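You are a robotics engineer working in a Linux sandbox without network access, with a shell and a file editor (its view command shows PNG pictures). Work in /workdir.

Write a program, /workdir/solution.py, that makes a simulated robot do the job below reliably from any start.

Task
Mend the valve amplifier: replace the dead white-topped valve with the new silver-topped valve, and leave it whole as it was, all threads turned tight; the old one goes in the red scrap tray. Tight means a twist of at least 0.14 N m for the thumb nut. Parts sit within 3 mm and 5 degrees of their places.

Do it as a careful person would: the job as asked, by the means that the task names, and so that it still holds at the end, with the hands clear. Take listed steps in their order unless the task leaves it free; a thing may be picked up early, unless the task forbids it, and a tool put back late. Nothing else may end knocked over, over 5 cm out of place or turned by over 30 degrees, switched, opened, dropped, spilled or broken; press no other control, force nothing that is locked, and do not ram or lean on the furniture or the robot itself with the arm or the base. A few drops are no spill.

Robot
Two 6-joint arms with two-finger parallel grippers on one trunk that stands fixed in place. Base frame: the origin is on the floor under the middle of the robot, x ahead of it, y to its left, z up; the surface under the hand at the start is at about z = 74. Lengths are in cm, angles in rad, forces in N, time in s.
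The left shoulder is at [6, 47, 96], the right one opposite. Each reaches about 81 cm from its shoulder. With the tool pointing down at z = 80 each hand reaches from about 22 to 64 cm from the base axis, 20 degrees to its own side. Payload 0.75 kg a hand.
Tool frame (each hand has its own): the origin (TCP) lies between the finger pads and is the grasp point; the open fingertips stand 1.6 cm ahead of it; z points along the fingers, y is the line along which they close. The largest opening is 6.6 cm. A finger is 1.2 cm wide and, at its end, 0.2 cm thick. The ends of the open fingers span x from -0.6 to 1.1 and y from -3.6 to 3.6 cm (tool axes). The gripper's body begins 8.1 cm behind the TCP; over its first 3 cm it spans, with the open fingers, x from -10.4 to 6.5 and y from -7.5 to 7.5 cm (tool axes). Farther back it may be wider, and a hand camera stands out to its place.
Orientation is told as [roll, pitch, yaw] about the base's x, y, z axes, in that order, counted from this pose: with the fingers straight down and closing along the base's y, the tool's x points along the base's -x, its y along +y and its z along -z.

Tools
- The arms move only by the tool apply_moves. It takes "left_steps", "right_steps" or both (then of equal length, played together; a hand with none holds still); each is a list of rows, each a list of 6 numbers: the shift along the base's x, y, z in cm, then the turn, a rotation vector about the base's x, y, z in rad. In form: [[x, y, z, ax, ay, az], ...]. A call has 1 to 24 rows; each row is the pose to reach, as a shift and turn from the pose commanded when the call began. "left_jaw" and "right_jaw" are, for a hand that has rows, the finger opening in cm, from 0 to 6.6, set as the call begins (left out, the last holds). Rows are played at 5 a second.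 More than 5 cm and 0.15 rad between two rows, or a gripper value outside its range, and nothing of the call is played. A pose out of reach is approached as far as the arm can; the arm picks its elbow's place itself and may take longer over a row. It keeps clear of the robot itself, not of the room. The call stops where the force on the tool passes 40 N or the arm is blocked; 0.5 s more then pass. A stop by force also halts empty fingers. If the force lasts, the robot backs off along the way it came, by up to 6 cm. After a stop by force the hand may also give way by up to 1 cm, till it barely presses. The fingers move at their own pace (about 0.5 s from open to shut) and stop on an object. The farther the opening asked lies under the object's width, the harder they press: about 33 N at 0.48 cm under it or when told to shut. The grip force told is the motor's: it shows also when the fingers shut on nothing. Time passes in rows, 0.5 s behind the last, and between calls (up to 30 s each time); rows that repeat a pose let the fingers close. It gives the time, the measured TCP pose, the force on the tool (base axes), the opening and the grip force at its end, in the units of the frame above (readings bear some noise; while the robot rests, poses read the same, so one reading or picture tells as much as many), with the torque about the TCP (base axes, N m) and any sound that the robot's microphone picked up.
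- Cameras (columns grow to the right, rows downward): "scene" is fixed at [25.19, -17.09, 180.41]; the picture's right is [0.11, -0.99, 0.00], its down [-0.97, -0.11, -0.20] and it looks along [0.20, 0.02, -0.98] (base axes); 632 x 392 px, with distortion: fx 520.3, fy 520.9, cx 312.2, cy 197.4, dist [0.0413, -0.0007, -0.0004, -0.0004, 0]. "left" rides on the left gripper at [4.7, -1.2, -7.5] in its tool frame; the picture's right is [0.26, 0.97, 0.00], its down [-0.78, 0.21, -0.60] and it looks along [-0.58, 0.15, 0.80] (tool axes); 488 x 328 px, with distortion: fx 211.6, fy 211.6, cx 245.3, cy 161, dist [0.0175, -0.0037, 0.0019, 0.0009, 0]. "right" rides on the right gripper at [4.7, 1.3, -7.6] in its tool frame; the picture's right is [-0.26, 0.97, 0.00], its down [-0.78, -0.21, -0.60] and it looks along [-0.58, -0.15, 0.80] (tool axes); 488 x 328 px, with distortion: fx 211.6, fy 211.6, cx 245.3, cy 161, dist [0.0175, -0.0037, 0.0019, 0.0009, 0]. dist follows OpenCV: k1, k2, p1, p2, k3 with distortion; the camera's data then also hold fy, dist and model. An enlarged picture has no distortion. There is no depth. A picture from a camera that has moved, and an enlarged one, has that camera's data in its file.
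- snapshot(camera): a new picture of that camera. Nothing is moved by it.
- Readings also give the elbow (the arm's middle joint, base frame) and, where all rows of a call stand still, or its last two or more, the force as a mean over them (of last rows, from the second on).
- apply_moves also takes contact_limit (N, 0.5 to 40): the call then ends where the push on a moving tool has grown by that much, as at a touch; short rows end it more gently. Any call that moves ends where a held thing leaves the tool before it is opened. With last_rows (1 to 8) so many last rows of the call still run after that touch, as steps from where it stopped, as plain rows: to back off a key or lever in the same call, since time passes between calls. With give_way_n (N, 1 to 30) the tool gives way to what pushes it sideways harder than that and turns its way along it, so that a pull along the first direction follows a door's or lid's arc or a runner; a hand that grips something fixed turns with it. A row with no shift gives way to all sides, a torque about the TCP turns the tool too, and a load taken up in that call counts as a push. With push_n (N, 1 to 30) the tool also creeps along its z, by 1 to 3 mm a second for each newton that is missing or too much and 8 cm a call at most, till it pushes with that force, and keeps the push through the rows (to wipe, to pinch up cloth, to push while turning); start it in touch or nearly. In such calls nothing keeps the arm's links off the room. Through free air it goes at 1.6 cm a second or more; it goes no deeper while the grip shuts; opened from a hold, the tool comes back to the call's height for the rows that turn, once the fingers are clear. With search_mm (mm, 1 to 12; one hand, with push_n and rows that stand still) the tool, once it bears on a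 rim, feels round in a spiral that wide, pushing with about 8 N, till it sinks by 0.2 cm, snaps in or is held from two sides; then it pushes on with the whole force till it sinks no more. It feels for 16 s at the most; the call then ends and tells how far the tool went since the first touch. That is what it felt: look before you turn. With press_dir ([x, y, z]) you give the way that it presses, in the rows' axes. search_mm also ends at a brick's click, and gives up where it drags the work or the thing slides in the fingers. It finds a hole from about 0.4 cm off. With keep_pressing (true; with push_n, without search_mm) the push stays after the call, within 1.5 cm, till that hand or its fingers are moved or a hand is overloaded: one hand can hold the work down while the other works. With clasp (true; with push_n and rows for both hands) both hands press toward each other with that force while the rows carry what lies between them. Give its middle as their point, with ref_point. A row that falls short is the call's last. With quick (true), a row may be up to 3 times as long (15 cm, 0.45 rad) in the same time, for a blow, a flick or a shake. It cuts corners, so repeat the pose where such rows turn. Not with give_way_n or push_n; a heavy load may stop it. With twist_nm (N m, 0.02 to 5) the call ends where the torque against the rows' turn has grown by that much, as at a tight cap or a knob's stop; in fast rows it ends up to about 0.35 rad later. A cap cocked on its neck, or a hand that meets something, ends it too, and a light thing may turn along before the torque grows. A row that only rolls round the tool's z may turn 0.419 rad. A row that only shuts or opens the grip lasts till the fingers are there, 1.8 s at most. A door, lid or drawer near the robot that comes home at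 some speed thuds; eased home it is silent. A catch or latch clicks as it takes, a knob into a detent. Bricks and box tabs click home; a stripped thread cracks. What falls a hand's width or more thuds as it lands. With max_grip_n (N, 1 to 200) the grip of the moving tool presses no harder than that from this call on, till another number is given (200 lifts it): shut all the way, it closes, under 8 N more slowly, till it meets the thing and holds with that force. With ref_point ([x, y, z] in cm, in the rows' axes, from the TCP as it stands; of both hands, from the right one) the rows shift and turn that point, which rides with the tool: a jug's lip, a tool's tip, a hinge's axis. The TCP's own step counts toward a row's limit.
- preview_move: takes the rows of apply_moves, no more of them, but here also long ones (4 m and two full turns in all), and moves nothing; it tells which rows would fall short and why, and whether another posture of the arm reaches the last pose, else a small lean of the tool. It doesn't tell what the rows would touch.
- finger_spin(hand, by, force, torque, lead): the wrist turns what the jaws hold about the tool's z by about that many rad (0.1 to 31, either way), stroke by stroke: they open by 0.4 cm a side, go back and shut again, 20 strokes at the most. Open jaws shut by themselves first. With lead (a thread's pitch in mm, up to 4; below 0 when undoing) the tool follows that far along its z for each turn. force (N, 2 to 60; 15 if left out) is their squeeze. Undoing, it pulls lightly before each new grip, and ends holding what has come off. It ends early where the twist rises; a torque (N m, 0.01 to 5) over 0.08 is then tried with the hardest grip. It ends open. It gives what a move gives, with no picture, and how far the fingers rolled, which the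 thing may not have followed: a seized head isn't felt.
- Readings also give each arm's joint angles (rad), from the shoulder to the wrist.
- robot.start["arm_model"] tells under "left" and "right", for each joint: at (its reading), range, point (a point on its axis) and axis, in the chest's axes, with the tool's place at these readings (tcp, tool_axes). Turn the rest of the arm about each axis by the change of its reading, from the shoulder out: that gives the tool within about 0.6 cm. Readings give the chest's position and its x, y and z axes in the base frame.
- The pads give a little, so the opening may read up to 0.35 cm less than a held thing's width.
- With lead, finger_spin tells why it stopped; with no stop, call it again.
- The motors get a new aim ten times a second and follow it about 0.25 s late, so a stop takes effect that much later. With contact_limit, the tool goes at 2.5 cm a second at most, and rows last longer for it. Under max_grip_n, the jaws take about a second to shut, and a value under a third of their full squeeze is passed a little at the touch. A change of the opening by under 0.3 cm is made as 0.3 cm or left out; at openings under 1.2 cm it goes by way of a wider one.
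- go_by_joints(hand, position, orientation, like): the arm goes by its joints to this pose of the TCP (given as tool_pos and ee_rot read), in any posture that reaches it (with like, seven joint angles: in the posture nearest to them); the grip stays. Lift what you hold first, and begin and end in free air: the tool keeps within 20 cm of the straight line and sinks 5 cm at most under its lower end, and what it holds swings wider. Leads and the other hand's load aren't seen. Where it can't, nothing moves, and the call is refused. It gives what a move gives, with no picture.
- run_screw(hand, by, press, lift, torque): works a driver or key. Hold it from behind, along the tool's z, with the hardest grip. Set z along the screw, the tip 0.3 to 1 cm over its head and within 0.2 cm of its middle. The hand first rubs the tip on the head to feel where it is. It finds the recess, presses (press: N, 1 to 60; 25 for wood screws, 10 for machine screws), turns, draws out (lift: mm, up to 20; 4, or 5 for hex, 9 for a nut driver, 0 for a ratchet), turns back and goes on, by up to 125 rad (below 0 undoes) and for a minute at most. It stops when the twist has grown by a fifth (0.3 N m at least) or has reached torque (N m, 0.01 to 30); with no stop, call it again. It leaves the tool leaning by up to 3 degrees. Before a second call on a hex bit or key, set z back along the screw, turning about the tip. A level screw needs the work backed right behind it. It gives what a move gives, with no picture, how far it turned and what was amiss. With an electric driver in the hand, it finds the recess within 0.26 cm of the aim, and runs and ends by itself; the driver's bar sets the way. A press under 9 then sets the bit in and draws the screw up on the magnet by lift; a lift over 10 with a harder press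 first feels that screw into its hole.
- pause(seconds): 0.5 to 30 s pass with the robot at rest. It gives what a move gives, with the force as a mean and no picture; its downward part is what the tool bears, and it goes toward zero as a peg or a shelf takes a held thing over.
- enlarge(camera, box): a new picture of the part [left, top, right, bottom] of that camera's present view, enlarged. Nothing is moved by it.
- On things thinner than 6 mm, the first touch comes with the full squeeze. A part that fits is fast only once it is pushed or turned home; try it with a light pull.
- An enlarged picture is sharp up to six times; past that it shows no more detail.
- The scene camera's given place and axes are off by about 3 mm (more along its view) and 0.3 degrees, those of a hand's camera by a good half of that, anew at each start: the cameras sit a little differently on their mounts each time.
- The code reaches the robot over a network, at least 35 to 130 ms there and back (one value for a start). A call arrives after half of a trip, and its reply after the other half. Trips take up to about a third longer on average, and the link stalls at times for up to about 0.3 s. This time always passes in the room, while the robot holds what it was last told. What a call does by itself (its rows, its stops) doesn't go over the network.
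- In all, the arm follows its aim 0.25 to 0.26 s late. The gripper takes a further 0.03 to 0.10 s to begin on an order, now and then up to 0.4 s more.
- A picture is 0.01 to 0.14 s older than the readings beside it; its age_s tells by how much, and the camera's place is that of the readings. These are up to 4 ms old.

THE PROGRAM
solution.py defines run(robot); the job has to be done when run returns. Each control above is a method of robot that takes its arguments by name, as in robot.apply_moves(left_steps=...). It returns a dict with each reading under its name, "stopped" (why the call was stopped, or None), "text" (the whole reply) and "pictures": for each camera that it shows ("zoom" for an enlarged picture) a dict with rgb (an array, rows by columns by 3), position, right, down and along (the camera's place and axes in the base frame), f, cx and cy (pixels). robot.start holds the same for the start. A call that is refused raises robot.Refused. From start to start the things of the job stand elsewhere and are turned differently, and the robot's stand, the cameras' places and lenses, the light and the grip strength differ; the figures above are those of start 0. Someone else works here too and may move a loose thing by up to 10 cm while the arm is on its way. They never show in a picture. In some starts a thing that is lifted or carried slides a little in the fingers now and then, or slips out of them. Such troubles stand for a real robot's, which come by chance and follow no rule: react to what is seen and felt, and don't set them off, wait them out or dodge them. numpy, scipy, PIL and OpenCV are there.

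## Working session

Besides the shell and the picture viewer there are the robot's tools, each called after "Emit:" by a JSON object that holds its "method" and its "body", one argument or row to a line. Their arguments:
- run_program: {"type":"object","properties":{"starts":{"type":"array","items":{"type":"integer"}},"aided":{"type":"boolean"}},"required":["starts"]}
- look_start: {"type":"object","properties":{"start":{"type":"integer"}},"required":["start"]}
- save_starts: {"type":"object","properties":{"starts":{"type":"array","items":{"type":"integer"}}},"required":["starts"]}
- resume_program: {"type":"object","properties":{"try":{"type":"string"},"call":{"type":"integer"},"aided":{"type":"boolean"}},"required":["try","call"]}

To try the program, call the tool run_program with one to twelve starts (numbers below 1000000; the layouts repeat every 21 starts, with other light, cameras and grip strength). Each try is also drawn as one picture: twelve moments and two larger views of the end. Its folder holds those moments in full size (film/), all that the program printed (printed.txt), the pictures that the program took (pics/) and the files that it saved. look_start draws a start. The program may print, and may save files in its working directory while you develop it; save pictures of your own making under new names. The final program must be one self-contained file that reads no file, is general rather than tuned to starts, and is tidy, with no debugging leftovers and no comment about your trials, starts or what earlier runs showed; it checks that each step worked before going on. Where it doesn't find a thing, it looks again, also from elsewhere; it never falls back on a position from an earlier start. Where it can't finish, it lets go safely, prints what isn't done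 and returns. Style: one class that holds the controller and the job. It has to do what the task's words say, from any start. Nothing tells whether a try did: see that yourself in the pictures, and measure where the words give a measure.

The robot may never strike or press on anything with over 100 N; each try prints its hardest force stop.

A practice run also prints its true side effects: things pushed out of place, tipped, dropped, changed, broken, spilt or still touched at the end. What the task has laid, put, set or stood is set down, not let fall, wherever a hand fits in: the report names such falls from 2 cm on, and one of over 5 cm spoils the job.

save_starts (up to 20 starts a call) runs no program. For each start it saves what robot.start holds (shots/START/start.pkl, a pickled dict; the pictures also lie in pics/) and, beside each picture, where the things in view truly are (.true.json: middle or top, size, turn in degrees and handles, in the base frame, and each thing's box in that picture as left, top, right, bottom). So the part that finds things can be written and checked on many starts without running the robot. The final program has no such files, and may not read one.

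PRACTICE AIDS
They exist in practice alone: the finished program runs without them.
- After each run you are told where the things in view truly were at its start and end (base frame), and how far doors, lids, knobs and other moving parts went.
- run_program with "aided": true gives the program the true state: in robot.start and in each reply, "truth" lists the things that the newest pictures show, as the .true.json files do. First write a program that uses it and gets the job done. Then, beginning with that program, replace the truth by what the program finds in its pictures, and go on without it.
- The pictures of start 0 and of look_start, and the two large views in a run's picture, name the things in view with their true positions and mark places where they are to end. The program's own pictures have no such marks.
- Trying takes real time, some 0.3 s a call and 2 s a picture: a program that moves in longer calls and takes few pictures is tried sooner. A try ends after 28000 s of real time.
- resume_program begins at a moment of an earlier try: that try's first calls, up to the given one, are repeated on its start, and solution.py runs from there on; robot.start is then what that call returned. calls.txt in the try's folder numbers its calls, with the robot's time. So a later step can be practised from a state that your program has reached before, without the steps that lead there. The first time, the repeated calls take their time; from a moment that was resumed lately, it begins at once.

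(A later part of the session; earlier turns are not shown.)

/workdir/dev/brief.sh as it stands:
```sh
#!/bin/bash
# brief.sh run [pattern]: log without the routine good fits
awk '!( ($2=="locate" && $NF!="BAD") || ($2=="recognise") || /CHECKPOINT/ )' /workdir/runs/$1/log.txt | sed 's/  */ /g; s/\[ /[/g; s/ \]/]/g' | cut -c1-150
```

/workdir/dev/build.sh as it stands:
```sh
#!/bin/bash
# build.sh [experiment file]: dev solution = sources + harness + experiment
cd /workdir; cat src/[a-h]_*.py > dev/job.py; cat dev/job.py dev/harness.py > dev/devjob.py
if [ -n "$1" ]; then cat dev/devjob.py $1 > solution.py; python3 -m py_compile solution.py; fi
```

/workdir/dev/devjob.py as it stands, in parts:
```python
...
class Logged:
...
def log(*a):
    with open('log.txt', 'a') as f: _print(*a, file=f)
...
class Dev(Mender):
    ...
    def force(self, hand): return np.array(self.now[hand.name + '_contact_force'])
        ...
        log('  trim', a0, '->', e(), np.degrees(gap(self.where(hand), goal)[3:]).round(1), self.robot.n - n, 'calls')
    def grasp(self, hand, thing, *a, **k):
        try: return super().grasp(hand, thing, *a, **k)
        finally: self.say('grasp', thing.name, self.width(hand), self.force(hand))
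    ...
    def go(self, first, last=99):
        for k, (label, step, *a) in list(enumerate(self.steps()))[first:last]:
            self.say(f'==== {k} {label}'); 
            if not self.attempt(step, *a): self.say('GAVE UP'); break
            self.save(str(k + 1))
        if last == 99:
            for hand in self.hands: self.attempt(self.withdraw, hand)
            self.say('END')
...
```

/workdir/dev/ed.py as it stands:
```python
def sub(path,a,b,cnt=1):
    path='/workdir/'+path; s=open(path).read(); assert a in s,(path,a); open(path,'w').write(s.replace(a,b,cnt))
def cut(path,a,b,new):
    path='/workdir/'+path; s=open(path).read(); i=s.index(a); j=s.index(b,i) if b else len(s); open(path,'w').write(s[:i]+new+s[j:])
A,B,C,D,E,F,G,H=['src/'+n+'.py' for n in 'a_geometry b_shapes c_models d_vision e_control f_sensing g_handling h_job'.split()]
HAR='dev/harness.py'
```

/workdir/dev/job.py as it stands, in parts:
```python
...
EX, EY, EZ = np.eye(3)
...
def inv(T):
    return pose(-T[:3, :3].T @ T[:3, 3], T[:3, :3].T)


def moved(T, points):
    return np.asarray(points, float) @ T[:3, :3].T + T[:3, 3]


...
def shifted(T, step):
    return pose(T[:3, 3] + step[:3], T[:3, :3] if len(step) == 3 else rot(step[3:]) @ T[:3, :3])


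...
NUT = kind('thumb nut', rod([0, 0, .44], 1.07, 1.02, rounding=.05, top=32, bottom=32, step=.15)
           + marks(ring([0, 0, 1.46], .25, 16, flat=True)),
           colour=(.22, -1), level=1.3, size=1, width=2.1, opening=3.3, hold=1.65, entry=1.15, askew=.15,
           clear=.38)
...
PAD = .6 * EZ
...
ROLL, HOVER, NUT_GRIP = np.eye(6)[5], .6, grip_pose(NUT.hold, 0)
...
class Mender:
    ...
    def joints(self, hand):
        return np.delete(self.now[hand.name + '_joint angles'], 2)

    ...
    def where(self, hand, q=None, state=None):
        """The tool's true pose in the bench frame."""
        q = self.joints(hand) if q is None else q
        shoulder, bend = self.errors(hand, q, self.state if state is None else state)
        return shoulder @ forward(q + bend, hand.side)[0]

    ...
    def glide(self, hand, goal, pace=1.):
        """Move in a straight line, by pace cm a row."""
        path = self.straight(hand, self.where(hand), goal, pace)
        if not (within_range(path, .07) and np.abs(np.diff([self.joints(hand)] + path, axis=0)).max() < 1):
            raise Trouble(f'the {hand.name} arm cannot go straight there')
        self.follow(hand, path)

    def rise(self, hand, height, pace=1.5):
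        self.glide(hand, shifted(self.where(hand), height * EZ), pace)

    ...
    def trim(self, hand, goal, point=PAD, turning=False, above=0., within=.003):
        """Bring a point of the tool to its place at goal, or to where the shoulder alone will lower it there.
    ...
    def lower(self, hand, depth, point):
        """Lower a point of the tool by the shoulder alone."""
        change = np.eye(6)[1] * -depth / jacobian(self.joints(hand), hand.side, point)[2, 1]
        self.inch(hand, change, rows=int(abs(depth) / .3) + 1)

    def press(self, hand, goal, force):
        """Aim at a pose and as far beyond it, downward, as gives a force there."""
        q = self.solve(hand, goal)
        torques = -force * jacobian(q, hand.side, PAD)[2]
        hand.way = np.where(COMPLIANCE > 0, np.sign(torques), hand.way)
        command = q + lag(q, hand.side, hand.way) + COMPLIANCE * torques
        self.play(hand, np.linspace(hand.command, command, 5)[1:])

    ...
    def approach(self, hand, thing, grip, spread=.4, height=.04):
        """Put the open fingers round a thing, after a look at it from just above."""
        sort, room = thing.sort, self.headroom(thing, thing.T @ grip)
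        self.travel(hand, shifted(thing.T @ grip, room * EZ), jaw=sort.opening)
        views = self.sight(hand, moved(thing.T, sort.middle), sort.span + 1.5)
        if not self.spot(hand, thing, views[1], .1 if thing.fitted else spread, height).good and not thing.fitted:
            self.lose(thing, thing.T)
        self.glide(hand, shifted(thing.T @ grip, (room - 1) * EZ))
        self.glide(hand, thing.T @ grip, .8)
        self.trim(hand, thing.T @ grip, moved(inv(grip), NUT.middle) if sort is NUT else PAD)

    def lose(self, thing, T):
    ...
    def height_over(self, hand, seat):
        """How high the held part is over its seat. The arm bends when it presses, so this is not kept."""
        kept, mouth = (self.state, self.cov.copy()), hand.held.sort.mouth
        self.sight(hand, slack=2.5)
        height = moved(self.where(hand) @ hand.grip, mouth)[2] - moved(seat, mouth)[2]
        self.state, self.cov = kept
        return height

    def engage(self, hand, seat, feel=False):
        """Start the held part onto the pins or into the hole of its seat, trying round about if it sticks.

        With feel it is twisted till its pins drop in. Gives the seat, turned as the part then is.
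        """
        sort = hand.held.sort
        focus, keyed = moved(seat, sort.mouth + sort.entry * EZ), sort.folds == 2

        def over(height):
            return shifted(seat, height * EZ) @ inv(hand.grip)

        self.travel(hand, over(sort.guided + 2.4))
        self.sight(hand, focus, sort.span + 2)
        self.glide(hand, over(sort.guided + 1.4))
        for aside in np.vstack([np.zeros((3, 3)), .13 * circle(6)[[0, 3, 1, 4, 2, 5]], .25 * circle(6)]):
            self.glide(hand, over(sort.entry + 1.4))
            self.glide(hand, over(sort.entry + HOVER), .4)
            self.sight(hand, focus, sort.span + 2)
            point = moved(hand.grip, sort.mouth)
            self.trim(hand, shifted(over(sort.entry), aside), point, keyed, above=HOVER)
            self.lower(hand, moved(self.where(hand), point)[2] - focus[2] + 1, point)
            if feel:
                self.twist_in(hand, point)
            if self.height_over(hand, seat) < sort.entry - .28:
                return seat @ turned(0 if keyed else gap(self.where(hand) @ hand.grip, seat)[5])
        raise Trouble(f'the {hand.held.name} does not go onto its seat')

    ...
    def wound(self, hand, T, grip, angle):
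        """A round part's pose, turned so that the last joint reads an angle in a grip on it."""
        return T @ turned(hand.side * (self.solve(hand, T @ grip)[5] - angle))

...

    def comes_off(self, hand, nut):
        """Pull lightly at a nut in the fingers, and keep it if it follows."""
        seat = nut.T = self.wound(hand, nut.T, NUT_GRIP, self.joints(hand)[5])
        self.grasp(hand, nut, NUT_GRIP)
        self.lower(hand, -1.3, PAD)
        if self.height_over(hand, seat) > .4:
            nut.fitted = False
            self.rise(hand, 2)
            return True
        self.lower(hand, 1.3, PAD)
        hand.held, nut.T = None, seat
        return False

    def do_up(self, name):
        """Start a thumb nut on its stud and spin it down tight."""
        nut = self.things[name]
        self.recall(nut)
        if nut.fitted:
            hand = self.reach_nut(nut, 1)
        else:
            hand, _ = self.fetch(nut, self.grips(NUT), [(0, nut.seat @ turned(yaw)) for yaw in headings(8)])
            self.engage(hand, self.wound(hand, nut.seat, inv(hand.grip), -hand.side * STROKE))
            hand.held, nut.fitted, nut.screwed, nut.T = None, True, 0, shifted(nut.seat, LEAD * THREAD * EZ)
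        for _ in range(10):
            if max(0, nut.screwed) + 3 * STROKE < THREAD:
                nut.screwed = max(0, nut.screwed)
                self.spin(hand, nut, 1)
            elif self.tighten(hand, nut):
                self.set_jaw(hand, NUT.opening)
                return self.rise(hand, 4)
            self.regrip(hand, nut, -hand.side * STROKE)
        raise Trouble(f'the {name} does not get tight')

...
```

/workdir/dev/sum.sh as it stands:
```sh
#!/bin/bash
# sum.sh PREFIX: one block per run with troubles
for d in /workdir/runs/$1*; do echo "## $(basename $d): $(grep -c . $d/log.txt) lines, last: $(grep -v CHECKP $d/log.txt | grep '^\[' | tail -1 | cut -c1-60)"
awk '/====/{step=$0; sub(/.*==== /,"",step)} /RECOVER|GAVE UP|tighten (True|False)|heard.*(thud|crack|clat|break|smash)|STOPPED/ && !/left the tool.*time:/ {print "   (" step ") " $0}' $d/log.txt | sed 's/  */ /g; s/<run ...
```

```bash
cd /workdir && python3 - <<'EOF'
import sys; sys.path.insert(0,'dev')
from ed import *
sub(C,"entry=1.15, askew=.15,","entry=1.15, askew=.22,")
cut(H,"    def comes_off(self","    def do_up(",'''    def comes_off(self, hand, nut):
        """Pull lightly at a nut in the fingers, and keep it if it follows."""
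        seat = nut.T = self.wound(hand, nut.T, NUT_GRIP, self.joints(hand)[5])
        self.grasp(hand, nut, NUT_GRIP)
        for _ in range(2):
            self.rise(hand, 1.2, .3)
        nut.fitted = self.height_over(hand, seat) < .5
        if nut.fitted:
            hand.held, nut.T = None, seat
        return not nut.fitted

''')
sub(G,'''        self.glide(hand, shifted(thing.T @ grip, (room - 1) * EZ))
        self.glide(hand, thing.T @ grip, .8)
        self.trim(hand, thing.T @ grip, moved(inv(grip), NUT.middle) if sort is NUT else PAD)
''','''        self.glide(hand, shifted(thing.T @ grip, (room - 1) * EZ))
        self.glide(hand, shifted(thing.T @ grip, HOVER * EZ), .8)
        self.settle(hand, thing.T @ grip, moved(inv(grip), NUT.middle) if sort is NUT else PAD)
''')
sub(G,'''    def press(self, hand, goal, force):''','''    def settle(self, hand, goal, point, turning=False, beyond=0.):
        """From just above, bring a point of the tool down to its place at goal, or try to bring it beyond."""
        self.trim(hand, goal, point, turning, HOVER)
        self.lower(hand, (moved(self.where(hand), point) - moved(goal, point))[2] + beyond, point)

    def press(self, hand, goal, force):''')
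sub(G,'''            self.trim(hand, shifted(over(sort.entry), aside), point, keyed, above=HOVER)
            self.lower(hand, moved(self.where(hand), point)[2] - focus[2] + 1, point)
''','''            self.settle(hand, shifted(over(sort.entry), aside), point, keyed, beyond=1)
''')
sub(HAR,"    def grasp(self, hand, thing, *a, **k):","""    def settle(self, hand, goal, point, *a, **k):
        super().settle(hand, goal, point, *a, **k); log('  settled', moved(self.where(hand), point) - moved(goal, point), self.force(hand))
    def grasp(self, hand, thing, *a, **k):""")
EOF
cat > /tmp/exp.py <<'EOF'
def run(robot):
    s = Dev(Logged(robot)); s.go(0)
EOF
cp /tmp/exp.py /tmp/full.py; dev/build.sh /tmp/exp.py
```

```text
(no output)
```

Emit:
{"method": "run_program", "body": {
  "starts": [64,65,67,68,69,70,71,72,73,74,78,82]
}}

```text
start 64: the program ran to its end; ended at 837 s after 587 calls; force stops 0; side effects: none; picture: runs/034_start64/film.png
truly, at the start (base frame, cm): valve cage middle [45.7, -10.0, 82.6], turned -90.0 degrees; silver-topped valve middle [45.7, -7.6, 81.1], turned -90.0 degrees; silver-topped valve middle [33.6, -22.6, 75.5], turned -119.0 degrees; thumb nut middle [45.7, -2.2, 88.2], turned -90.0 degrees; thumb nut middle [45.7, -17.8, 88.2], turned -90.0 degrees; dead white-topped valve middle [45.7, -12.4, 81.1], turned -90.0 degrees; amp scrap top [46.0, 13.2, 74.4], turned -90.0 degrees; red scrap tray middle [46.0, 13.2, 75.4], turned -90.0 degrees; amplifier chassis middle [48.0, -10.0, 81.3], turned -90.0 degrees
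truly, at the end (base frame, cm): valve cage middle [45.6, -10.0, 82.6], turned -90.0 degrees; silver-topped valve middle [45.7, -7.6, 81.1], turned -90.0 degrees; silver-topped valve middle [45.7, -12.4, 81.1], turned -2.0 degrees; thumb nut middle [33.9, 6.1, 74.7], turned 14.0 degrees; thumb nut middle [31.9, -29.3, 75.1], turned -135.0 degrees; dead white-topped valve middle [46.0, 13.7, 75.9], turned -177.0 degrees; amp scrap top [46.0, 13.2, 74.4], turned -90.0 degrees; pickup cover middle [51.5, 46.5, 74.9], turned -90.0 degrees; cream coil middle [47.5, 59.0, 74.6], turned -86.0 degrees; black coil middle [54.0, 59.0, 74.6], turned -93.0 degrees; red scrap tray middle [46.0, 13.2, 75.4], turned -90.0 degrees
Trouble: the right arm was stopped (stopped in row 7 (right hand): the held thing left the tool; the commanded pose is now the measured one).
Trouble: the right nut was not found.
Trouble: the right nut was not found.
Trouble: the right nut was not found.
Trouble: the right nut was not found.

start 65: the program ran to its end; ended at 1068 s after 736 calls; force stops 1, the hardest at 40 N; side effects: none; picture: runs/034_start65/film.png
truly, at the start (base frame, cm): valve cage middle [45.7, -5.0, 82.6], turned -90.0 degrees; silver-topped valve middle [45.7, -2.6, 81.1], turned -90.0 degrees; silver-topped valve middle [35.0, -31.4, 75.5], turned 102.0 degrees; thumb nut middle [45.7, 2.8, 88.2], turned -90.0 degrees; thumb nut middle [45.7, -12.8, 88.2], turned -90.0 degrees; dead white-topped valve middle [45.7, -7.4, 81.1], turned -90.0 degrees; amp scrap top [46.0, 18.2, 74.4], turned -90.0 degrees; amplifier chassis middle [48.0, -5.0, 81.3], turned -90.0 degrees; red scrap tray middle [46.0, 18.2, 75.4], turned -90.0 degrees
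truly, at the end (base frame, cm): valve cage middle [45.7, -5.0, 82.6], turned -90.0 degrees; silver-topped valve middle [45.7, -2.6, 81.1], turned -90.0 degrees; thumb nut middle [45.7, 2.8, 88.2], turned 144.0 degrees; thumb nut middle [45.7, -12.8, 88.2], turned -47.0 degrees; dead white-topped valve middle [45.9, 17.9, 75.9], turned -177.0 degrees; amp scrap top [46.0, 18.2, 74.4], turned -90.0 degrees; pickup cover middle [51.5, 51.5, 74.9], turned -90.0 degrees; red scrap tray middle [46.0, 18.2, 75.4], turned -90.0 degrees; cream coil middle [47.5, 64.0, 74.6], turned -86.0 degrees
Trouble: the left arm was stopped (stopped in row 9 (left hand): the held thing left the tool; the commanded pose is now the measured one).
Trouble: the left arm was stopped (stopped in row 9 (left hand): the held thing left the tool; the commanded pose is now the measured one).
Trouble: the right arm was stopped (stopped in row 8 (right hand): the force on the tool passed its limit at 40 N (the readings are from after the stop); the commanded pose is now the measured one).

start 67: the program ran to its end; ended at 423 s after 255 calls; force stops 1, the hardest at 41 N; side effects: amp retainer is still touched; picture: runs/034_start67/film.png
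truly, at the start (base frame, cm): valve cage middle [45.7, -5.0, 82.6], turned -90.0 degrees; silver-topped valve middle [54.2, -25.2, 75.5], turned 33.0 degrees; thumb nut middle [45.7, 2.8, 88.2], turned -90.0 degrees; thumb nut middle [45.7, -12.8, 88.2], turned -90.0 degrees; dead white-topped valve middle [45.7, -7.4, 81.1], turned -90.0 degrees; amp scrap top [46.0, 18.2, 74.4], turned -90.0 degrees; amplifier chassis middle [48.0, -5.0, 81.3], turned -90.0 degrees; red scrap tray middle [46.0, 18.2, 75.4], turned -90.0 degrees
truly, at the end (base frame, cm): valve retainer middle [32.7, -38.1, 92.6], turned -89.0 degrees; valve cage middle [28.6, -3.1, 78.9], turned -90.0 degrees; silver-topped valve middle [45.7, -2.6, 81.1], turned -90.0 degrees; silver-topped valve middle [45.6, -27.1, 79.1], turned -96.0 degrees; push-on cap middle [28.5, -28.2, 74.8], turned 45.0 degrees; push-on cap middle [28.5, -23.1, 74.8], turned -135.0 degrees; thumb nut middle [33.7, 11.0, 74.7], turned -161.0 degrees; thumb nut middle [33.7, -26.2, 74.7], turned 177.0 degrees; dead white-topped valve middle [45.7, -7.4, 81.1], turned -90.0 degrees; amp scrap top [46.0, 18.2, 74.4], turned -90.0 degrees; pickup cover middle [51.5, 51.5, 74.9], turned -90.0 degrees; amplifier chassis middle [47.9, -5.0, 81.3], turned -90.0 degrees; red scrap tray middle [46.0, 18.2, 75.4], turned -90.0 degrees; cream coil middle [47.5, 64.0, 74.6], turned -86.0 degrees
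Trouble: the right arm was stopped (stopped in row 3 (right hand): the force on the tool passed its limit at 41 N (the readings are from after the stop); the commanded pose is now the measured one).
Trouble: there is no good grip for the retainer.
Trouble: there is no good grip for the retainer.
Trouble: there is no good grip for the retainer.
Trouble: there is no good grip for the retainer.
Trouble: there is no good grip for the retainer.
Trouble: there is no good grip for the retainer.
Trouble: there is no good grip for the retainer.
Trouble: there is no good grip for the retainer.
Trouble: there is no good grip for the retainer.

start 68: the program ran to its end; ended at 943 s after 636 calls; force stops 0; side effects: none; picture: runs/034_start68/film.png
truly, at the start (base frame, cm): valve cage middle [45.7, -5.0, 82.6], turned -90.0 degrees; silver-topped valve middle [45.7, -2.6, 81.1], turned -90.0 degrees; silver-topped valve middle [58.5, -30.5, 75.5], turned 99.0 degrees; thumb nut middle [45.7, 2.8, 88.2], turned -90.0 degrees; thumb nut middle [45.7, -12.8, 88.2], turned -90.0 degrees; dead white-topped valve middle [45.7, -7.4, 81.1], turned -90.0 degrees; amp scrap top [46.0, 18.2, 74.4], turned -90.0 degrees; amplifier chassis middle [48.0, -5.0, 81.3], turned -90.0 degrees; red scrap tray middle [46.0, 18.2, 75.4], turned -90.0 degrees
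truly, at the end (base frame, cm): valve cage middle [45.6, -5.1, 82.6], turned -90.0 degrees; thumb nut middle [45.7, 2.8, 88.2], turned 9.0 degrees; thumb nut middle [45.7, -12.8, 88.2], turned -44.0 degrees; dead white-topped valve middle [46.2, 18.1, 75.9], turned -2.0 degrees; amp scrap top [46.0, 18.2, 74.4], turned -90.0 degrees; pickup cover middle [51.5, 51.5, 74.9], turned -90.0 degrees; red scrap tray middle [46.0, 18.2, 75.4], turned -90.0 degrees; cream coil middle [47.5, 64.0, 74.6], turned -86.0 degrees
Trouble: the left hand does not get to its place.

start 69: the program ran to its end; ended at 509 s after 292 calls; force stops 0; side effects: none; picture: runs/034_start69/film.png
truly, at the start (base frame, cm): valve cage middle [45.7, -5.0, 82.6], turned -90.0 degrees; silver-topped valve middle [45.7, -2.6, 81.1], turned -90.0 degrees; silver-topped valve middle [61.4, -30.6, 75.5], turned 145.0 degrees; thumb nut middle [45.7, 2.8, 88.2], turned -90.0 degrees; thumb nut middle [45.7, -12.8, 88.2], turned -90.0 degrees; amp scrap top [46.0, 18.2, 74.4], turned -90.0 degrees; amplifier chassis middle [47.9, -5.0, 81.3], turned -90.0 degrees; red scrap tray middle [46.0, 18.2, 75.4], turned -90.0 degrees
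truly, at the end (base frame, cm): valve retainer middle [49.0, -8.1, 78.7], turned -104.0 degrees; valve cage middle [28.7, -3.1, 78.9], turned -90.0 degrees; silver-topped valve middle [45.7, -2.6, 81.1], turned -90.0 degrees; silver-topped valve middle [45.4, -27.1, 79.1], turned -80.0 degrees; push-on cap middle [28.3, -28.3, 74.8], turned 45.0 degrees; push-on cap middle [28.1, -23.2, 74.8], turned -135.0 degrees; thumb nut middle [33.5, 11.0, 74.7], turned -48.0 degrees; thumb nut middle [33.3, -26.3, 74.7], turned -133.0 degrees; dead white-topped valve middle [45.7, -7.4, 81.1], turned -90.0 degrees; amp scrap top [46.0, 18.2, 74.4], turned -90.0 degrees; pickup cover middle [51.5, 51.5, 74.9], turned -90.0 degrees; red scrap tray middle [46.0, 18.2, 75.4], turned -90.0 degrees; cream coil middle [47.5, 64.0, 74.6], turned -86.0 degrees
Trouble: the right arm was stopped (stopped in row 6 (right hand): the held thing left the tool; the commanded pose is now the measured one).
Trouble: the retainer was not found.
Trouble: the retainer was not found.
Trouble: the retainer was not found.
Trouble: the retainer was not found.

start 70: the program ran to its end; ended at 909 s after 607 calls; force stops 0; side effects: none; picture: runs/034_start70/film.png
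truly, at the start (base frame, cm): valve cage middle [45.7, -10.0, 82.6], turned -90.0 degrees; silver-topped valve middle [45.7, -7.6, 81.1], turned -90.0 degrees; silver-topped valve middle [54.4, -34.1, 75.5], turned -67.0 degrees; thumb nut middle [45.7, -2.2, 88.2], turned -90.0 degrees; thumb nut middle [45.7, -17.8, 88.2], turned -90.0 degrees; dead white-topped valve middle [45.7, -12.4, 81.1], turned -90.0 degrees; amp scrap top [46.0, 13.2, 74.4], turned -90.0 degrees; amplifier chassis middle [48.0, -10.0, 81.3], turned -90.0 degrees; red scrap tray middle [46.0, 13.2, 75.4], turned -90.0 degrees
truly, at the end (base frame, cm): valve cage middle [45.3, -10.2, 82.6], turned -90.0 degrees; thumb nut middle [33.6, 6.0, 74.7], turned 25.0 degrees; thumb nut middle [45.3, -18.0, 88.2], turned -93.0 degrees; dead white-topped valve middle [46.0, 13.1, 75.9], turned -176.0 degrees; amp scrap top [46.0, 13.2, 74.4], turned -90.0 degrees; pickup cover middle [51.5, 46.5, 74.9], turned -90.0 degrees; cream coil middle [47.5, 59.0, 74.6], turned -86.0 degrees; red scrap tray middle [46.0, 13.2, 75.4], turned -90.0 degrees; black coil middle [54.0, 59.0, 74.6], turned -93.0 degrees
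Trouble: the new valve does not go home.
Trouble: there is no good grip for the left nut.
Trouble: there is no good grip for the left nut.
Trouble: there is no good grip for the left nut.
Trouble: there is no good grip for the left nut.
Trouble: there is no good grip for the left nut.

start 71: the program ran to its end; ended at 1010 s after 715 calls; force stops 0; side effects: none; picture: runs/034_start71/film.png
truly, at the start (base frame, cm): valve cage middle [45.7, -10.0, 82.6], turned -90.0 degrees; silver-topped valve middle [45.7, -7.6, 81.1], turned -90.0 degrees; silver-topped valve middle [57.9, -35.2, 75.5], turned 28.0 degrees; thumb nut middle [45.7, -2.2, 88.2], turned -90.0 degrees; thumb nut middle [45.7, -17.8, 88.2], turned -90.0 degrees; dead white-topped valve middle [45.7, -12.4, 81.1], turned -90.0 degrees; amp scrap top [46.0, 13.2, 74.4], turned -90.0 degrees; amplifier chassis middle [48.0, -10.0, 81.3], turned -90.0 degrees; red scrap tray middle [46.0, 13.2, 75.4], turned -90.0 degrees
truly, at the end (base frame, cm): valve cage middle [45.6, -10.1, 82.6], turned -90.0 degrees; thumb nut middle [45.7, -2.2, 88.2], turned 32.0 degrees; thumb nut middle [45.7, -17.8, 88.2], turned -5.0 degrees; dead white-topped valve middle [45.7, 12.9, 75.9], turned -178.0 degrees; amp scrap top [46.0, 13.2, 74.4], turned -90.0 degrees; pickup cover middle [51.5, 46.5, 74.9], turned -90.0 degrees; cream coil middle [47.5, 59.0, 74.6], turned -86.0 degrees; red scrap tray middle [46.0, 13.2, 75.4], turned -90.0 degrees; black coil middle [54.0, 59.0, 74.6], turned -93.0 degrees
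Trouble: the retainer is not where it was.

start 72: the program ran to its end; ended at 576 s after 366 calls; force stops 0; side effects: none; picture: runs/034_start72/film.png
truly, at the start (base frame, cm): valve cage middle [45.7, -10.0, 82.6], turned -90.0 degrees; silver-topped valve middle [45.7, -7.6, 81.1], turned -90.0 degrees; silver-topped valve middle [51.1, -30.2, 75.5], turned -52.0 degrees; thumb nut middle [45.7, -2.2, 88.2], turned -90.0 degrees; thumb nut middle [45.7, -17.8, 88.2], turned -90.0 degrees; dead white-topped valve middle [45.7, -12.4, 81.1], turned -90.0 degrees; amp scrap top [46.0, 13.2, 74.4], turned -90.0 degrees; amplifier chassis middle [48.0, -10.0, 81.3], turned -90.0 degrees; red scrap tray middle [46.0, 13.2, 75.4], turned -90.0 degrees; amplifier leaflet middle [73.0, -19.1, 87.3], turned -90.0 degrees
truly, at the end (base frame, cm): valve retainer middle [49.6, -28.2, 74.5], turned -44.0 degrees; valve cage middle [28.4, -8.0, 78.9], turned -90.0 degrees; silver-topped valve middle [45.7, -7.6, 81.1], turned -90.0 degrees; silver-topped valve middle [45.7, -12.4, 81.2], turned 0.0 degrees; push-on cap middle [28.3, -33.0, 74.8], turned 46.0 degrees; push-on cap middle [24.5, -28.1, 74.8], turned -180.0 degrees; thumb nut middle [29.7, -25.9, 74.7], turned -132.0 degrees; thumb nut middle [33.2, -30.9, 74.7], turned 180.0 degrees; dead white-topped valve middle [45.9, 13.3, 75.9], turned -178.0 degrees; amp scrap top [46.0, 13.2, 74.4], turned -90.0 degrees; pickup cover middle [51.5, 46.5, 74.9], turned -90.0 degrees; cream coil middle [47.5, 59.0, 74.6], turned -86.0 degrees; red scrap tray middle [46.0, 13.2, 75.4], turned -90.0 degrees; black coil middle [54.0, 59.0, 74.6], turned -93.0 degrees
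Trouble: the retainer is not where it was.
Trouble: the right arm was stopped (stopped in row 8 (right hand): the held thing left the tool; the commanded pose is now the measured one).
Trouble: there is no good grip for the retainer.
Trouble: there is no good grip for the retainer.
Trouble: there is no good grip for the retainer.

start 73: the program ran to its end; ended at 1074 s after 751 calls; force stops 1, the hardest at 50 N; side effects: none; picture: runs/034_start73/film.png
truly, at the start (base frame, cm): valve cage middle [45.7, -5.0, 82.6], turned -90.0 degrees; silver-topped valve middle [45.7, -2.6, 81.1], turned -90.0 degrees; silver-topped valve middle [53.0, -35.3, 75.5], turned 24.0 degrees; thumb nut middle [45.7, 2.8, 88.2], turned -90.0 degrees; thumb nut middle [45.7, -12.8, 88.2], turned -90.0 degrees; dead white-topped valve middle [45.7, -7.4, 81.1], turned -90.0 degrees; amp scrap top [46.0, 18.2, 74.4], turned -90.0 degrees; red scrap tray middle [46.0, 18.2, 75.4], turned -90.0 degrees; amplifier chassis middle [47.9, -5.0, 81.3], turned -90.0 degrees
truly, at the end (base frame, cm): valve cage middle [45.5, -5.1, 82.6], turned -90.0 degrees; silver-topped valve middle [45.7, -2.6, 81.1], turned -90.0 degrees; silver-topped valve middle [45.6, -7.4, 81.1], turned -135.0 degrees; thumb nut middle [47.2, 5.2, 78.4], turned 132.0 degrees; thumb nut middle [45.6, -12.8, 88.2], turned -44.0 degrees; dead white-topped valve middle [46.2, 18.3, 75.9], turned 1.0 degrees; amp scrap top [46.0, 18.2, 74.4], turned -90.0 degrees; pickup cover middle [51.5, 51.5, 74.9], turned -90.0 degrees; red scrap tray middle [46.0, 18.2, 75.4], turned -90.0 degrees; cream coil middle [47.5, 64.0, 74.6], turned -86.0 degrees
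Trouble: the right arm was stopped (stopped in row 2 (right hand): the force on the tool passed its limit at 50 N (the readings are from after the stop); the commanded pose is now the measured one).
Trouble: the new valve does not go home.
Trouble: the new valve does not go home.
Trouble: the left nut is not where it was.
Trouble: the left nut was not found.
Trouble: the left nut was not found.
Trouble: the left nut was not found.
Trouble: the left nut was not found.

start 74: the program ran to its end; ended at 990 s after 661 calls; force stops 0; side effects: none; picture: runs/034_start74/film.png
truly, at the start (base frame, cm): valve cage middle [45.7, -15.0, 82.6], turned -90.0 degrees; silver-topped valve middle [45.7, -12.6, 81.1], turned -90.0 degrees; silver-topped valve middle [57.2, -36.2, 75.5], turned 98.0 degrees; thumb nut middle [45.7, -7.2, 88.2], turned -90.0 degrees; thumb nut middle [45.7, -22.8, 88.2], turned -90.0 degrees; dead white-topped valve middle [45.7, -17.4, 81.1], turned -90.0 degrees; amp scrap top [46.0, 8.2, 74.4], turned -90.0 degrees; red scrap tray middle [46.0, 8.2, 75.4], turned -90.0 degrees; amplifier chassis middle [47.9, -15.0, 81.3], turned -90.0 degrees
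truly, at the end (base frame, cm): valve cage middle [45.4, -15.3, 82.6], turned -90.0 degrees; silver-topped valve middle [45.3, -12.8, 81.1], turned -90.0 degrees; thumb nut middle [45.3, -7.4, 88.2], turned 1.0 degrees; thumb nut middle [45.2, -23.0, 88.2], turned 1.0 degrees; dead white-topped valve middle [45.8, 8.2, 75.9], turned -178.0 degrees; amp scrap top [45.9, 8.2, 74.4], turned -90.0 degrees; pickup cover middle [51.5, 41.5, 74.9], turned -90.0 degrees; cream coil middle [47.5, 54.0, 74.6], turned -86.0 degrees; black coil middle [54.0, 54.0, 74.6], turned -93.0 degrees; amplifier chassis middle [47.5, -15.2, 81.3], turned -90.0 degrees
Trouble: the new valve is not where it was.
Trouble: the new valve does not go home.
Trouble: the right arm was stopped (stopped in row 1 (right hand): the held thing left the tool; the commanded pose is now the measured one).

start 78: the program ran to its end; ended at 1002 s after 703 calls; force stops 0; side effects: none; picture: runs/034_start78/film.png
truly, at the start (base frame, cm): valve cage middle [50.7, -15.0, 82.6], turned -90.0 degrees; silver-topped valve middle [50.7, -12.6, 81.1], turned -90.0 degrees; silver-topped valve middle [56.6, -41.4, 75.5], turned -109.0 degrees; thumb nut middle [50.7, -7.2, 88.2], turned -90.0 degrees; thumb nut middle [50.7, -22.8, 88.2], turned -90.0 degrees; dead white-topped valve middle [50.7, -17.4, 81.1], turned -90.0 degrees; amp scrap top [51.0, 8.2, 74.4], turned -90.0 degrees; red scrap tray middle [51.0, 8.2, 75.4], turned -90.0 degrees; amplifier chassis middle [52.9, -15.0, 81.3], turned -90.0 degrees
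truly, at the end (base frame, cm): valve cage middle [50.5, -15.1, 82.6], turned -90.0 degrees; silver-topped valve middle [50.7, -17.4, 81.1], turned -2.0 degrees; thumb nut middle [50.7, -7.2, 88.2], turned 157.0 degrees; thumb nut middle [50.7, -22.8, 88.2], turned 0.0 degrees; dead white-topped valve middle [50.9, 5.0, 76.9], turned 159.0 degrees; amp scrap top [51.0, 8.2, 74.4], turned -90.0 degrees; pickup cover middle [56.5, 41.5, 74.9], turned -90.0 degrees
Trouble: the left cap is not where it was.

start 82: the program ran to its end; ended at 1022 s after 691 calls; force stops 0; side effects: none; picture: runs/034_start82/film.png
truly, at the start (base frame, cm): valve cage middle [50.7, -15.0, 82.6], turned -90.0 degrees; silver-topped valve middle [50.7, -12.6, 81.1], turned -90.0 degrees; silver-topped valve middle [35.5, -33.9, 75.5], turned 104.0 degrees; thumb nut middle [50.7, -7.2, 88.2], turned -90.0 degrees; thumb nut middle [50.7, -22.8, 88.2], turned -90.0 degrees; dead white-topped valve middle [50.7, -17.4, 81.1], turned -90.0 degrees; amp scrap top [51.0, 8.2, 74.4], turned -90.0 degrees; red scrap tray middle [51.0, 8.2, 75.4], turned -90.0 degrees; amplifier chassis middle [52.9, -15.0, 81.3], turned -90.0 degrees
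truly, at the end (base frame, cm): valve cage middle [50.7, -15.0, 82.6], turned -90.0 degrees; silver-topped valve middle [50.7, -17.4, 81.1], turned -45.0 degrees; thumb nut middle [50.7, -7.2, 88.2], turned 27.0 degrees; thumb nut middle [50.7, -22.8, 88.2], turned 0.0 degrees; dead white-topped valve middle [51.0, 8.0, 75.9], turned -178.0 degrees; amp scrap top [51.0, 8.2, 74.4], turned -90.0 degrees; pickup cover middle [56.5, 41.5, 74.9], turned -90.0 degrees; cream coil middle [52.5, 54.0, 74.6], turned -86.0 degrees
```

```bash
cd /workdir; dev/sum.sh 034 150 8 | grep -v "not found\|no good grip"
```

```text
## 034_start64: 389 lines, last: [836s c587] END
 (15 tighten the right nut) heard: thud call 489
 (15 tighten the right nut) [695s c489] RECOVER the right ( 7 (right hand): the held thing left the tool
 (15 tighten the right nut) [834s c585] GAVE UP
## 034_start65: 403 lines, last: [1068s c736] END
 (3 undo the left nut) [272s c133] RECOVER the left ( 9 (left hand): the held thing left the tool
 (3 undo the left nut) [291s c149] RECOVER the left ( 9 (left hand): the held thing left the tool
 (14 put the cage back) STOPPED:  8 (right hand): the force on the tool passed its limit at 40 N (the readings are from after the stop)
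 (14 put the cage back) [746s c512] RECOVER the right ( 8 (right hand): the force on the tool passed its limit at 40 N (the readings are from after th
 (15 tighten the right nut) [894s c616] tighten True [-0.04 0.03 0.01 0.01 0.01 0.01 0.04 0. 0.02 -0.02 0. 0.01 0.11 0.13 0.16 0.21 0.25 0.24 0.26] 2.
 (16 tighten the left nut) [1011s c683] tighten False [0.07 0.07 0.03 0.05 0.03 0.04 0.08 0.05 0.01 0.03 0.02 0.04 0.06 0.03 0.03 0.09 0.05 0.07 0.02 
 (16 tighten the left nut) [1040s c712] tighten False [0.06 0.03 0.06 0.05 0.04 0.05 0.04 0.06 0.05 0.02 0.03 0.01 0.02 0.07 0.03 0.1 0.05 0.03 0.04 0
 (16 tighten the left nut) [1061s c732] tighten True [ 0.05 0.03 0.02 0.04 -0.01 0.03 -0.02 0.06 0.05 0.05 0.04 0.1 0.19 0.25 0.26] 2.07 32.4
## 034_start67: 190 lines, last: [424s c255] END
 (7 lift the retainer off) STOPPED:  3 (right hand): the force on the tool passed its limit at 41 N (the readings are from after the stop)
 (7 lift the retainer off) [415s c247] RECOVER the right ( 3 (right hand): the force on the tool passed its limit at 41 N (the readings are from after
 (7 lift the retainer off) [421s c253] GAVE UP
## 034_start68: 391 lines, last: [943s c636] END
 (15 tighten the right nut) [794s c533] tighten True [0.03 0. 0.02 0.05 0.06 0.04 0.02 0.05 0.03 0.04 0.03 0.06 0.11 0.17 0.14 0.15 0.22 0.26 0.31] 2.
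 (16 tighten the left nut) [853s c576] RECOVER the left hand does not get to its place
 (16 tighten the left nut) [937s c632] tighten True [ 0.01 0.04 0.02 0.02 0.03 0.06 -0.01 0.03 0.03 0. -0.01 0.01 0.09 0.1 0.14 0.22 0.18 0.24 0.3 ] 2
## 034_start69: 194 lines, last: [509s c292] END
 (7 lift the retainer off) [389s c224] RECOVER the right ( 6 (right hand): the held thing left the tool
 (7 lift the retainer off) [506s c290] GAVE UP
## 034_start70: 389 lines, last: [908s c607] END
 (10 plug the new valve in) [537s c328] RECOVER the new valve does not go home
 (15 tighten the right nut) [897s c600] tighten True [-0.01 0.05 0.02 0.01 -0.01 0.02 0.03 0.05 -0.01 -0.02 -0.02 0. -0.01 0.04 -0.05 0.04 0.07 0.16 0
 (16 tighten the left nut) [904s c605] GAVE UP
## 034_start71: 413 lines, last: [1010s c715] END
 (11 put the retainer back) [534s c341] RECOVER the retainer is not where it was
 (15 tighten the right nut) [855s c603] tighten True [0.07 0.03 0.05 0.06 0.07 0.05 0.09 0.09 0.05 0.03 0.01 0.01 0.05 0.19 0.24 0.23 0.28] 2.07 32.6
 (16 tighten the left nut) [985s c692] tighten False [ 0.04 0.09 0.05 0.07 0.06 0.07 0.04 0.04 0.09 0.07 0.05 0.06 0.06 0.03 0.03 0.06 0.03 0.03 0.03 
 (16 tighten the left nut) [1004s c711] tighten True [-0.01 0.04 0.04 0.04 0.02 0.05 0.06 0.04 0.02 0.05 0.14 0.15 0.14 0.23 0.22 0.14 0.23] 2.07 32.9
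## 034_start72: 253 lines, last: [576s c366] END
 (11 put the retainer back) [531s c333] RECOVER the retainer is not where it was
 (11 put the retainer back) heard: thud call 355
 (11 put the retainer back) [565s c355] RECOVER the right ( 8 (right hand): the held thing left the tool
 (11 put the retainer back) [573s c364] GAVE UP
## 034_start73: 474 lines, last: [1074s c751] END
 (7 lift the retainer off) STOPPED:  2 (right hand): the force on the tool passed its limit at 50 N (the readings are from after the stop)
 (7 lift the retainer off) [394s c227] RECOVER the right ( 2 (right hand): the force on the tool passed its limit at 50 N (the readings are from after
 (10 plug the new valve in) [528s c341] RECOVER the new valve does not go home
 (10 plug the new valve in) [555s c367] RECOVER the new valve does not go home
 (15 tighten the right nut) [871s c614] tighten True [-0.01 0.01 0.02 -0.03 0.01 0.01 0.03 0.04 0.01 0.02 0.01 0.04 0.04 0.18 0.14 0.27 0.29] 2.06 33.
 (16 tighten the left nut) heard: thud call 644
 (16 tighten the left nut) [925s c648] RECOVER the left nut is not where it was
## 034_start74: 422 lines, last: [990s c661] END
 (1 stand the new valve up) [61s c50] RECOVER the new valve is not where it was
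 (10 plug the new valve in) [522s c322] RECOVER the new valve does not go home
 (10 plug the new valve in) [548s c344] RECOVER the right ( 1 (right hand): the held thing left the tool
 (15 tighten the right nut) [875s c594] tighten True [0.02 0.04 0.01 0. 0.04 0.03 0.08 0.05 0.09 0.05 0.03 0.08 0.1 0.21 0.17 0.26 0.31] 2.07 33.2
 (16 tighten the left nut) [984s c657] tighten True [ 0.02 0.03 0.02 -0.03 0.03 0.04 0.06 0.07 0.02 0.03 0.04 0.04 0.08 0.19 0.19 0.24 0.28] 2.07 32.8
## 034_start78: 415 lines, last: [1002s c703] END
 (12 push the left cap on) [576s c375] RECOVER the left cap is not where it was
 (15 tighten the right nut) [849s c600] tighten True [0.03 0.05 0.04 0.06 0.03 0.07 0.03 0. 0.01 0.02 0.02 0.03 0.11 0.1 0.18 0.16 0.24 0.22 0.26] 2.1
 (16 tighten the left nut) [977s c681] tighten False [ 0.06 0. 0.04 0.01 0.05 0.08 0.06 0.03 -0.01 0.04 0.04 0.06 0.02 0.02 0.06 0.05 -0.01 0.06 0.05 
 (16 tighten the left nut) [995s c699] tighten True [0.04 0.04 0.02 0.01 0.01 0.01 0.05 0.04 0.02 0.08 0.15 0.14 0.17 0.21 0.22] 2.09 33.1
## 034_start82: 402 lines, last: [1022s c691] END
 (15 tighten the right nut) [848s c568] tighten True [-0.02 0.04 0.05 0.1 0.05 0. 0.07 0.03 -0.01 0.01 0.03 0.03 0.11 0.08 0.15 0.17 0.23 0.3 ] 2.09 3
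 (16 tighten the left nut) [997s c670] tighten False [ 0.04 0.01 0.05 0.01 -0.03 -0.01 0.02 0.07 0.07 0.06 0.05 0.05 -0.03 0.02 -0.02 0.05 -0.02 -0.02
 (16 tighten the left nut) [1016s c687] tighten True [0.05 0.02 0.01 0.02 0.04 0.03 0.05 0.11 0.07 0.08 0.14 0.15 0.19 0.25 0.22] 2.06 33.4
```

```bash
cd /workdir && cat > dev/around.sh <<'EOF'
#!/bin/bash
# around.sh RUN [before] [after] [max]: log lines round each trouble
dev/brief.sh $1 | grep -v "was not found\|plan .* inf\|no good grip" | grep -B${2:-7} -A${3:-2} -m${4:-2} "RECOVER" | grep -v STOPPED | sed 's/<run_path>.Trouble: //' | cut -c1-135
EOF
chmod +x dev/around.sh; for s in 64 65 67 69; do echo "#### $s"; dev/around.sh 034_start$s 7 1 3; done
```

```text
#### 64
[677s c475] plan right nut 0.26 0.2s right [0.52 0.35 2.27 0.03 0.48 -0.18] -> [0. -7.8 13.5] [0.63 0.51 1.38 0.03 1.2 -0.07]
 v119 spot right nut 0.59 n72 [-12.07 -20.81 0.02] by [0.01 0.16 0.02] [0. 0.1 0.] 
 trim [0. -0.01 0.67] -> [0.31 0.2 0.52] [0.4 -1. 0.8] 4 calls
 settled [0.02 -0.08 0.08] [-0.4 0.3 4.1]
[690s c486] grasp right nut 2.07 [2.8 1. -0.4]
 heard: thud call 489
[695s c489] RECOVER the right arm was stopped (stopped in row 7 (right hand): the held thing left the tool; the commanded pose is 
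[834s c585] GAVE UP
#### 65
[245s c127] stroke 2.87 2.11 -0.05 [-1.1 0.1 -0.1]
 trim [-0.03 -0.07 -0.06] -> [-0.03 -0.07 -0.06] [-4.8 -4.2 0.3] 0 calls
[254s c129] stroke 2.87 2.07 -0.01 [-4.7 5.9 -0.2]
 trim [0.07 -0.09 0.2] -> [0.07 -0.09 0.2] [-5. -4.5 0.3] 0 calls
[264s c131] stroke 2.87 2.07 0.02 [5.2 -5.9 4.5]
 trim [0.04 -0.06 0.1] -> [0.04 -0.06 0.1] [-4.9 -4.4 0.5] 0 calls
[272s c133] RECOVER the left arm was stopped (stopped in row 9 (left hand): the held thing left the tool; the commanded pose is no
[275s c136] plan left nut 8.08 0.1s left [0.82 0.93 0.62 0.02 1.52 0.26] -> [0. 7.8 13.98] [0.82 0.93 0.62 0.02 1.52 0.26]
 v31 spot left nut 0.64 n65 [0. 7.79 14.] by [0. -0.01 0.02] [-0.1 0. 0.] 
 trim [0.15 -0.21 0.67] -> [0.01 0.02 0.38] [-4.7 -4.2 0.2] 6 calls
 settled [0.03 0.06 0.19] [-5.3 4.8 1.2]
[291s c149] RECOVER the left arm was stopped (stopped in row 9 (left hand): the held thing left the tool; the commanded pose is no
[294s c152] plan left nut 8.14 0.2s left [0.82 0.93 0.62 0.02 1.52 0.26] -> [0. 7.8 13.98] [0.82 0.93 0.62 0.02 1.52 0.26]
--
[731s c500] height right cap seen -0.15 joints [0.06 0.09 -0.26] force [-0.8 0.4 14.6]
[733s c501] release right cap off [0.07 0.05 -0.16] force [-13. -11.7 -11.8]
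 v113 spot right cap 0.54 n45 [-0. -5.6 11.32] by [-0. -0. -0.] [0. 0.1 -0.] 
[735s c505] ==== 14 put the cage back
[735s c505] plan cage 0.27 0.2s right [1.05 0.57 1.58 0.15 0.84 -0.47] -> [0. 0. 3.8] [0.76 0.81 0.99 0.17 1.22 -0.74]
 v115 spot cage 0.80 n107 [-17.03 1.85 -0.23] by [0.08 -0.18 -0.23] [-0.3 0.1 -0.2] 
[746s c512] RECOVER the right arm was stopped (stopped in row 8 (right hand): the force on the tool passed its limit at 40 N (the 
[748s c514] plan cage 0.27 0.1s right [1.05 0.56 1.58 0.15 0.85 -0.47] -> [0. 0. 3.8] [0.76 0.81 0.98 0.17 1.23 -0.74]
#### 67
 v55 spot retainer 0.81 n167 [0.01 0. 11.04] by [0.01 0. 0.02] [-0. 0. 0.] 
 trim [0.12 -0.06 0.65] -> [0.02 0.04 0.65] [0.4 0.2 0.1] 1 calls
 settled [-0.03 -0.18 -0.57] [-9.3 -8.1 0.6]
[403s c240] grasp retainer 3.5 [-3.2 -3.9 -0.1]
 v56 locate r 0.76 n7 far 0.5 [-0.11 -0.03 -0.03] [-0.1 0.2 0.2] BAD
 v56 inspect retainer 0.67 n152 [0.18 -0.01 -0.17] [-0. -0.6 -0.5] 
[415s c247] RECOVER the right arm was stopped (stopped in row 3 (right hand): the force on the tool passed its limit at 41 N (the 
[421s c253] GAVE UP
#### 69
[364s c205] ==== 7 lift the retainer off
[364s c205] plan retainer 1.08 0.1s right [0.82 0.92 0.75 -0.01 1.44 -0.8] -> [-12. -33. 0.] [0.32 0.32 2.37 -0.01 0.42 -1.3]
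 v50 spot retainer 0.73 n170 [0. 0.01 11.01] by [0. 0.01 -0.01] [0. 0. 0.] 
 trim [0.07 -0.15 0.12] -> [-0.04 -0.02 0.29] [-0.6 0.1 0.3] 9 calls
 settled [-0.03 -0.01 0.18] [1. 2.5 2.5]
[384s c221] grasp retainer 3.5 [4.9 4.9 0.1]
[389s c224] RECOVER the right arm was stopped (stopped in row 6 (right hand): the held thing left the tool; the commanded pose is 
[506s c290] GAVE UP
```

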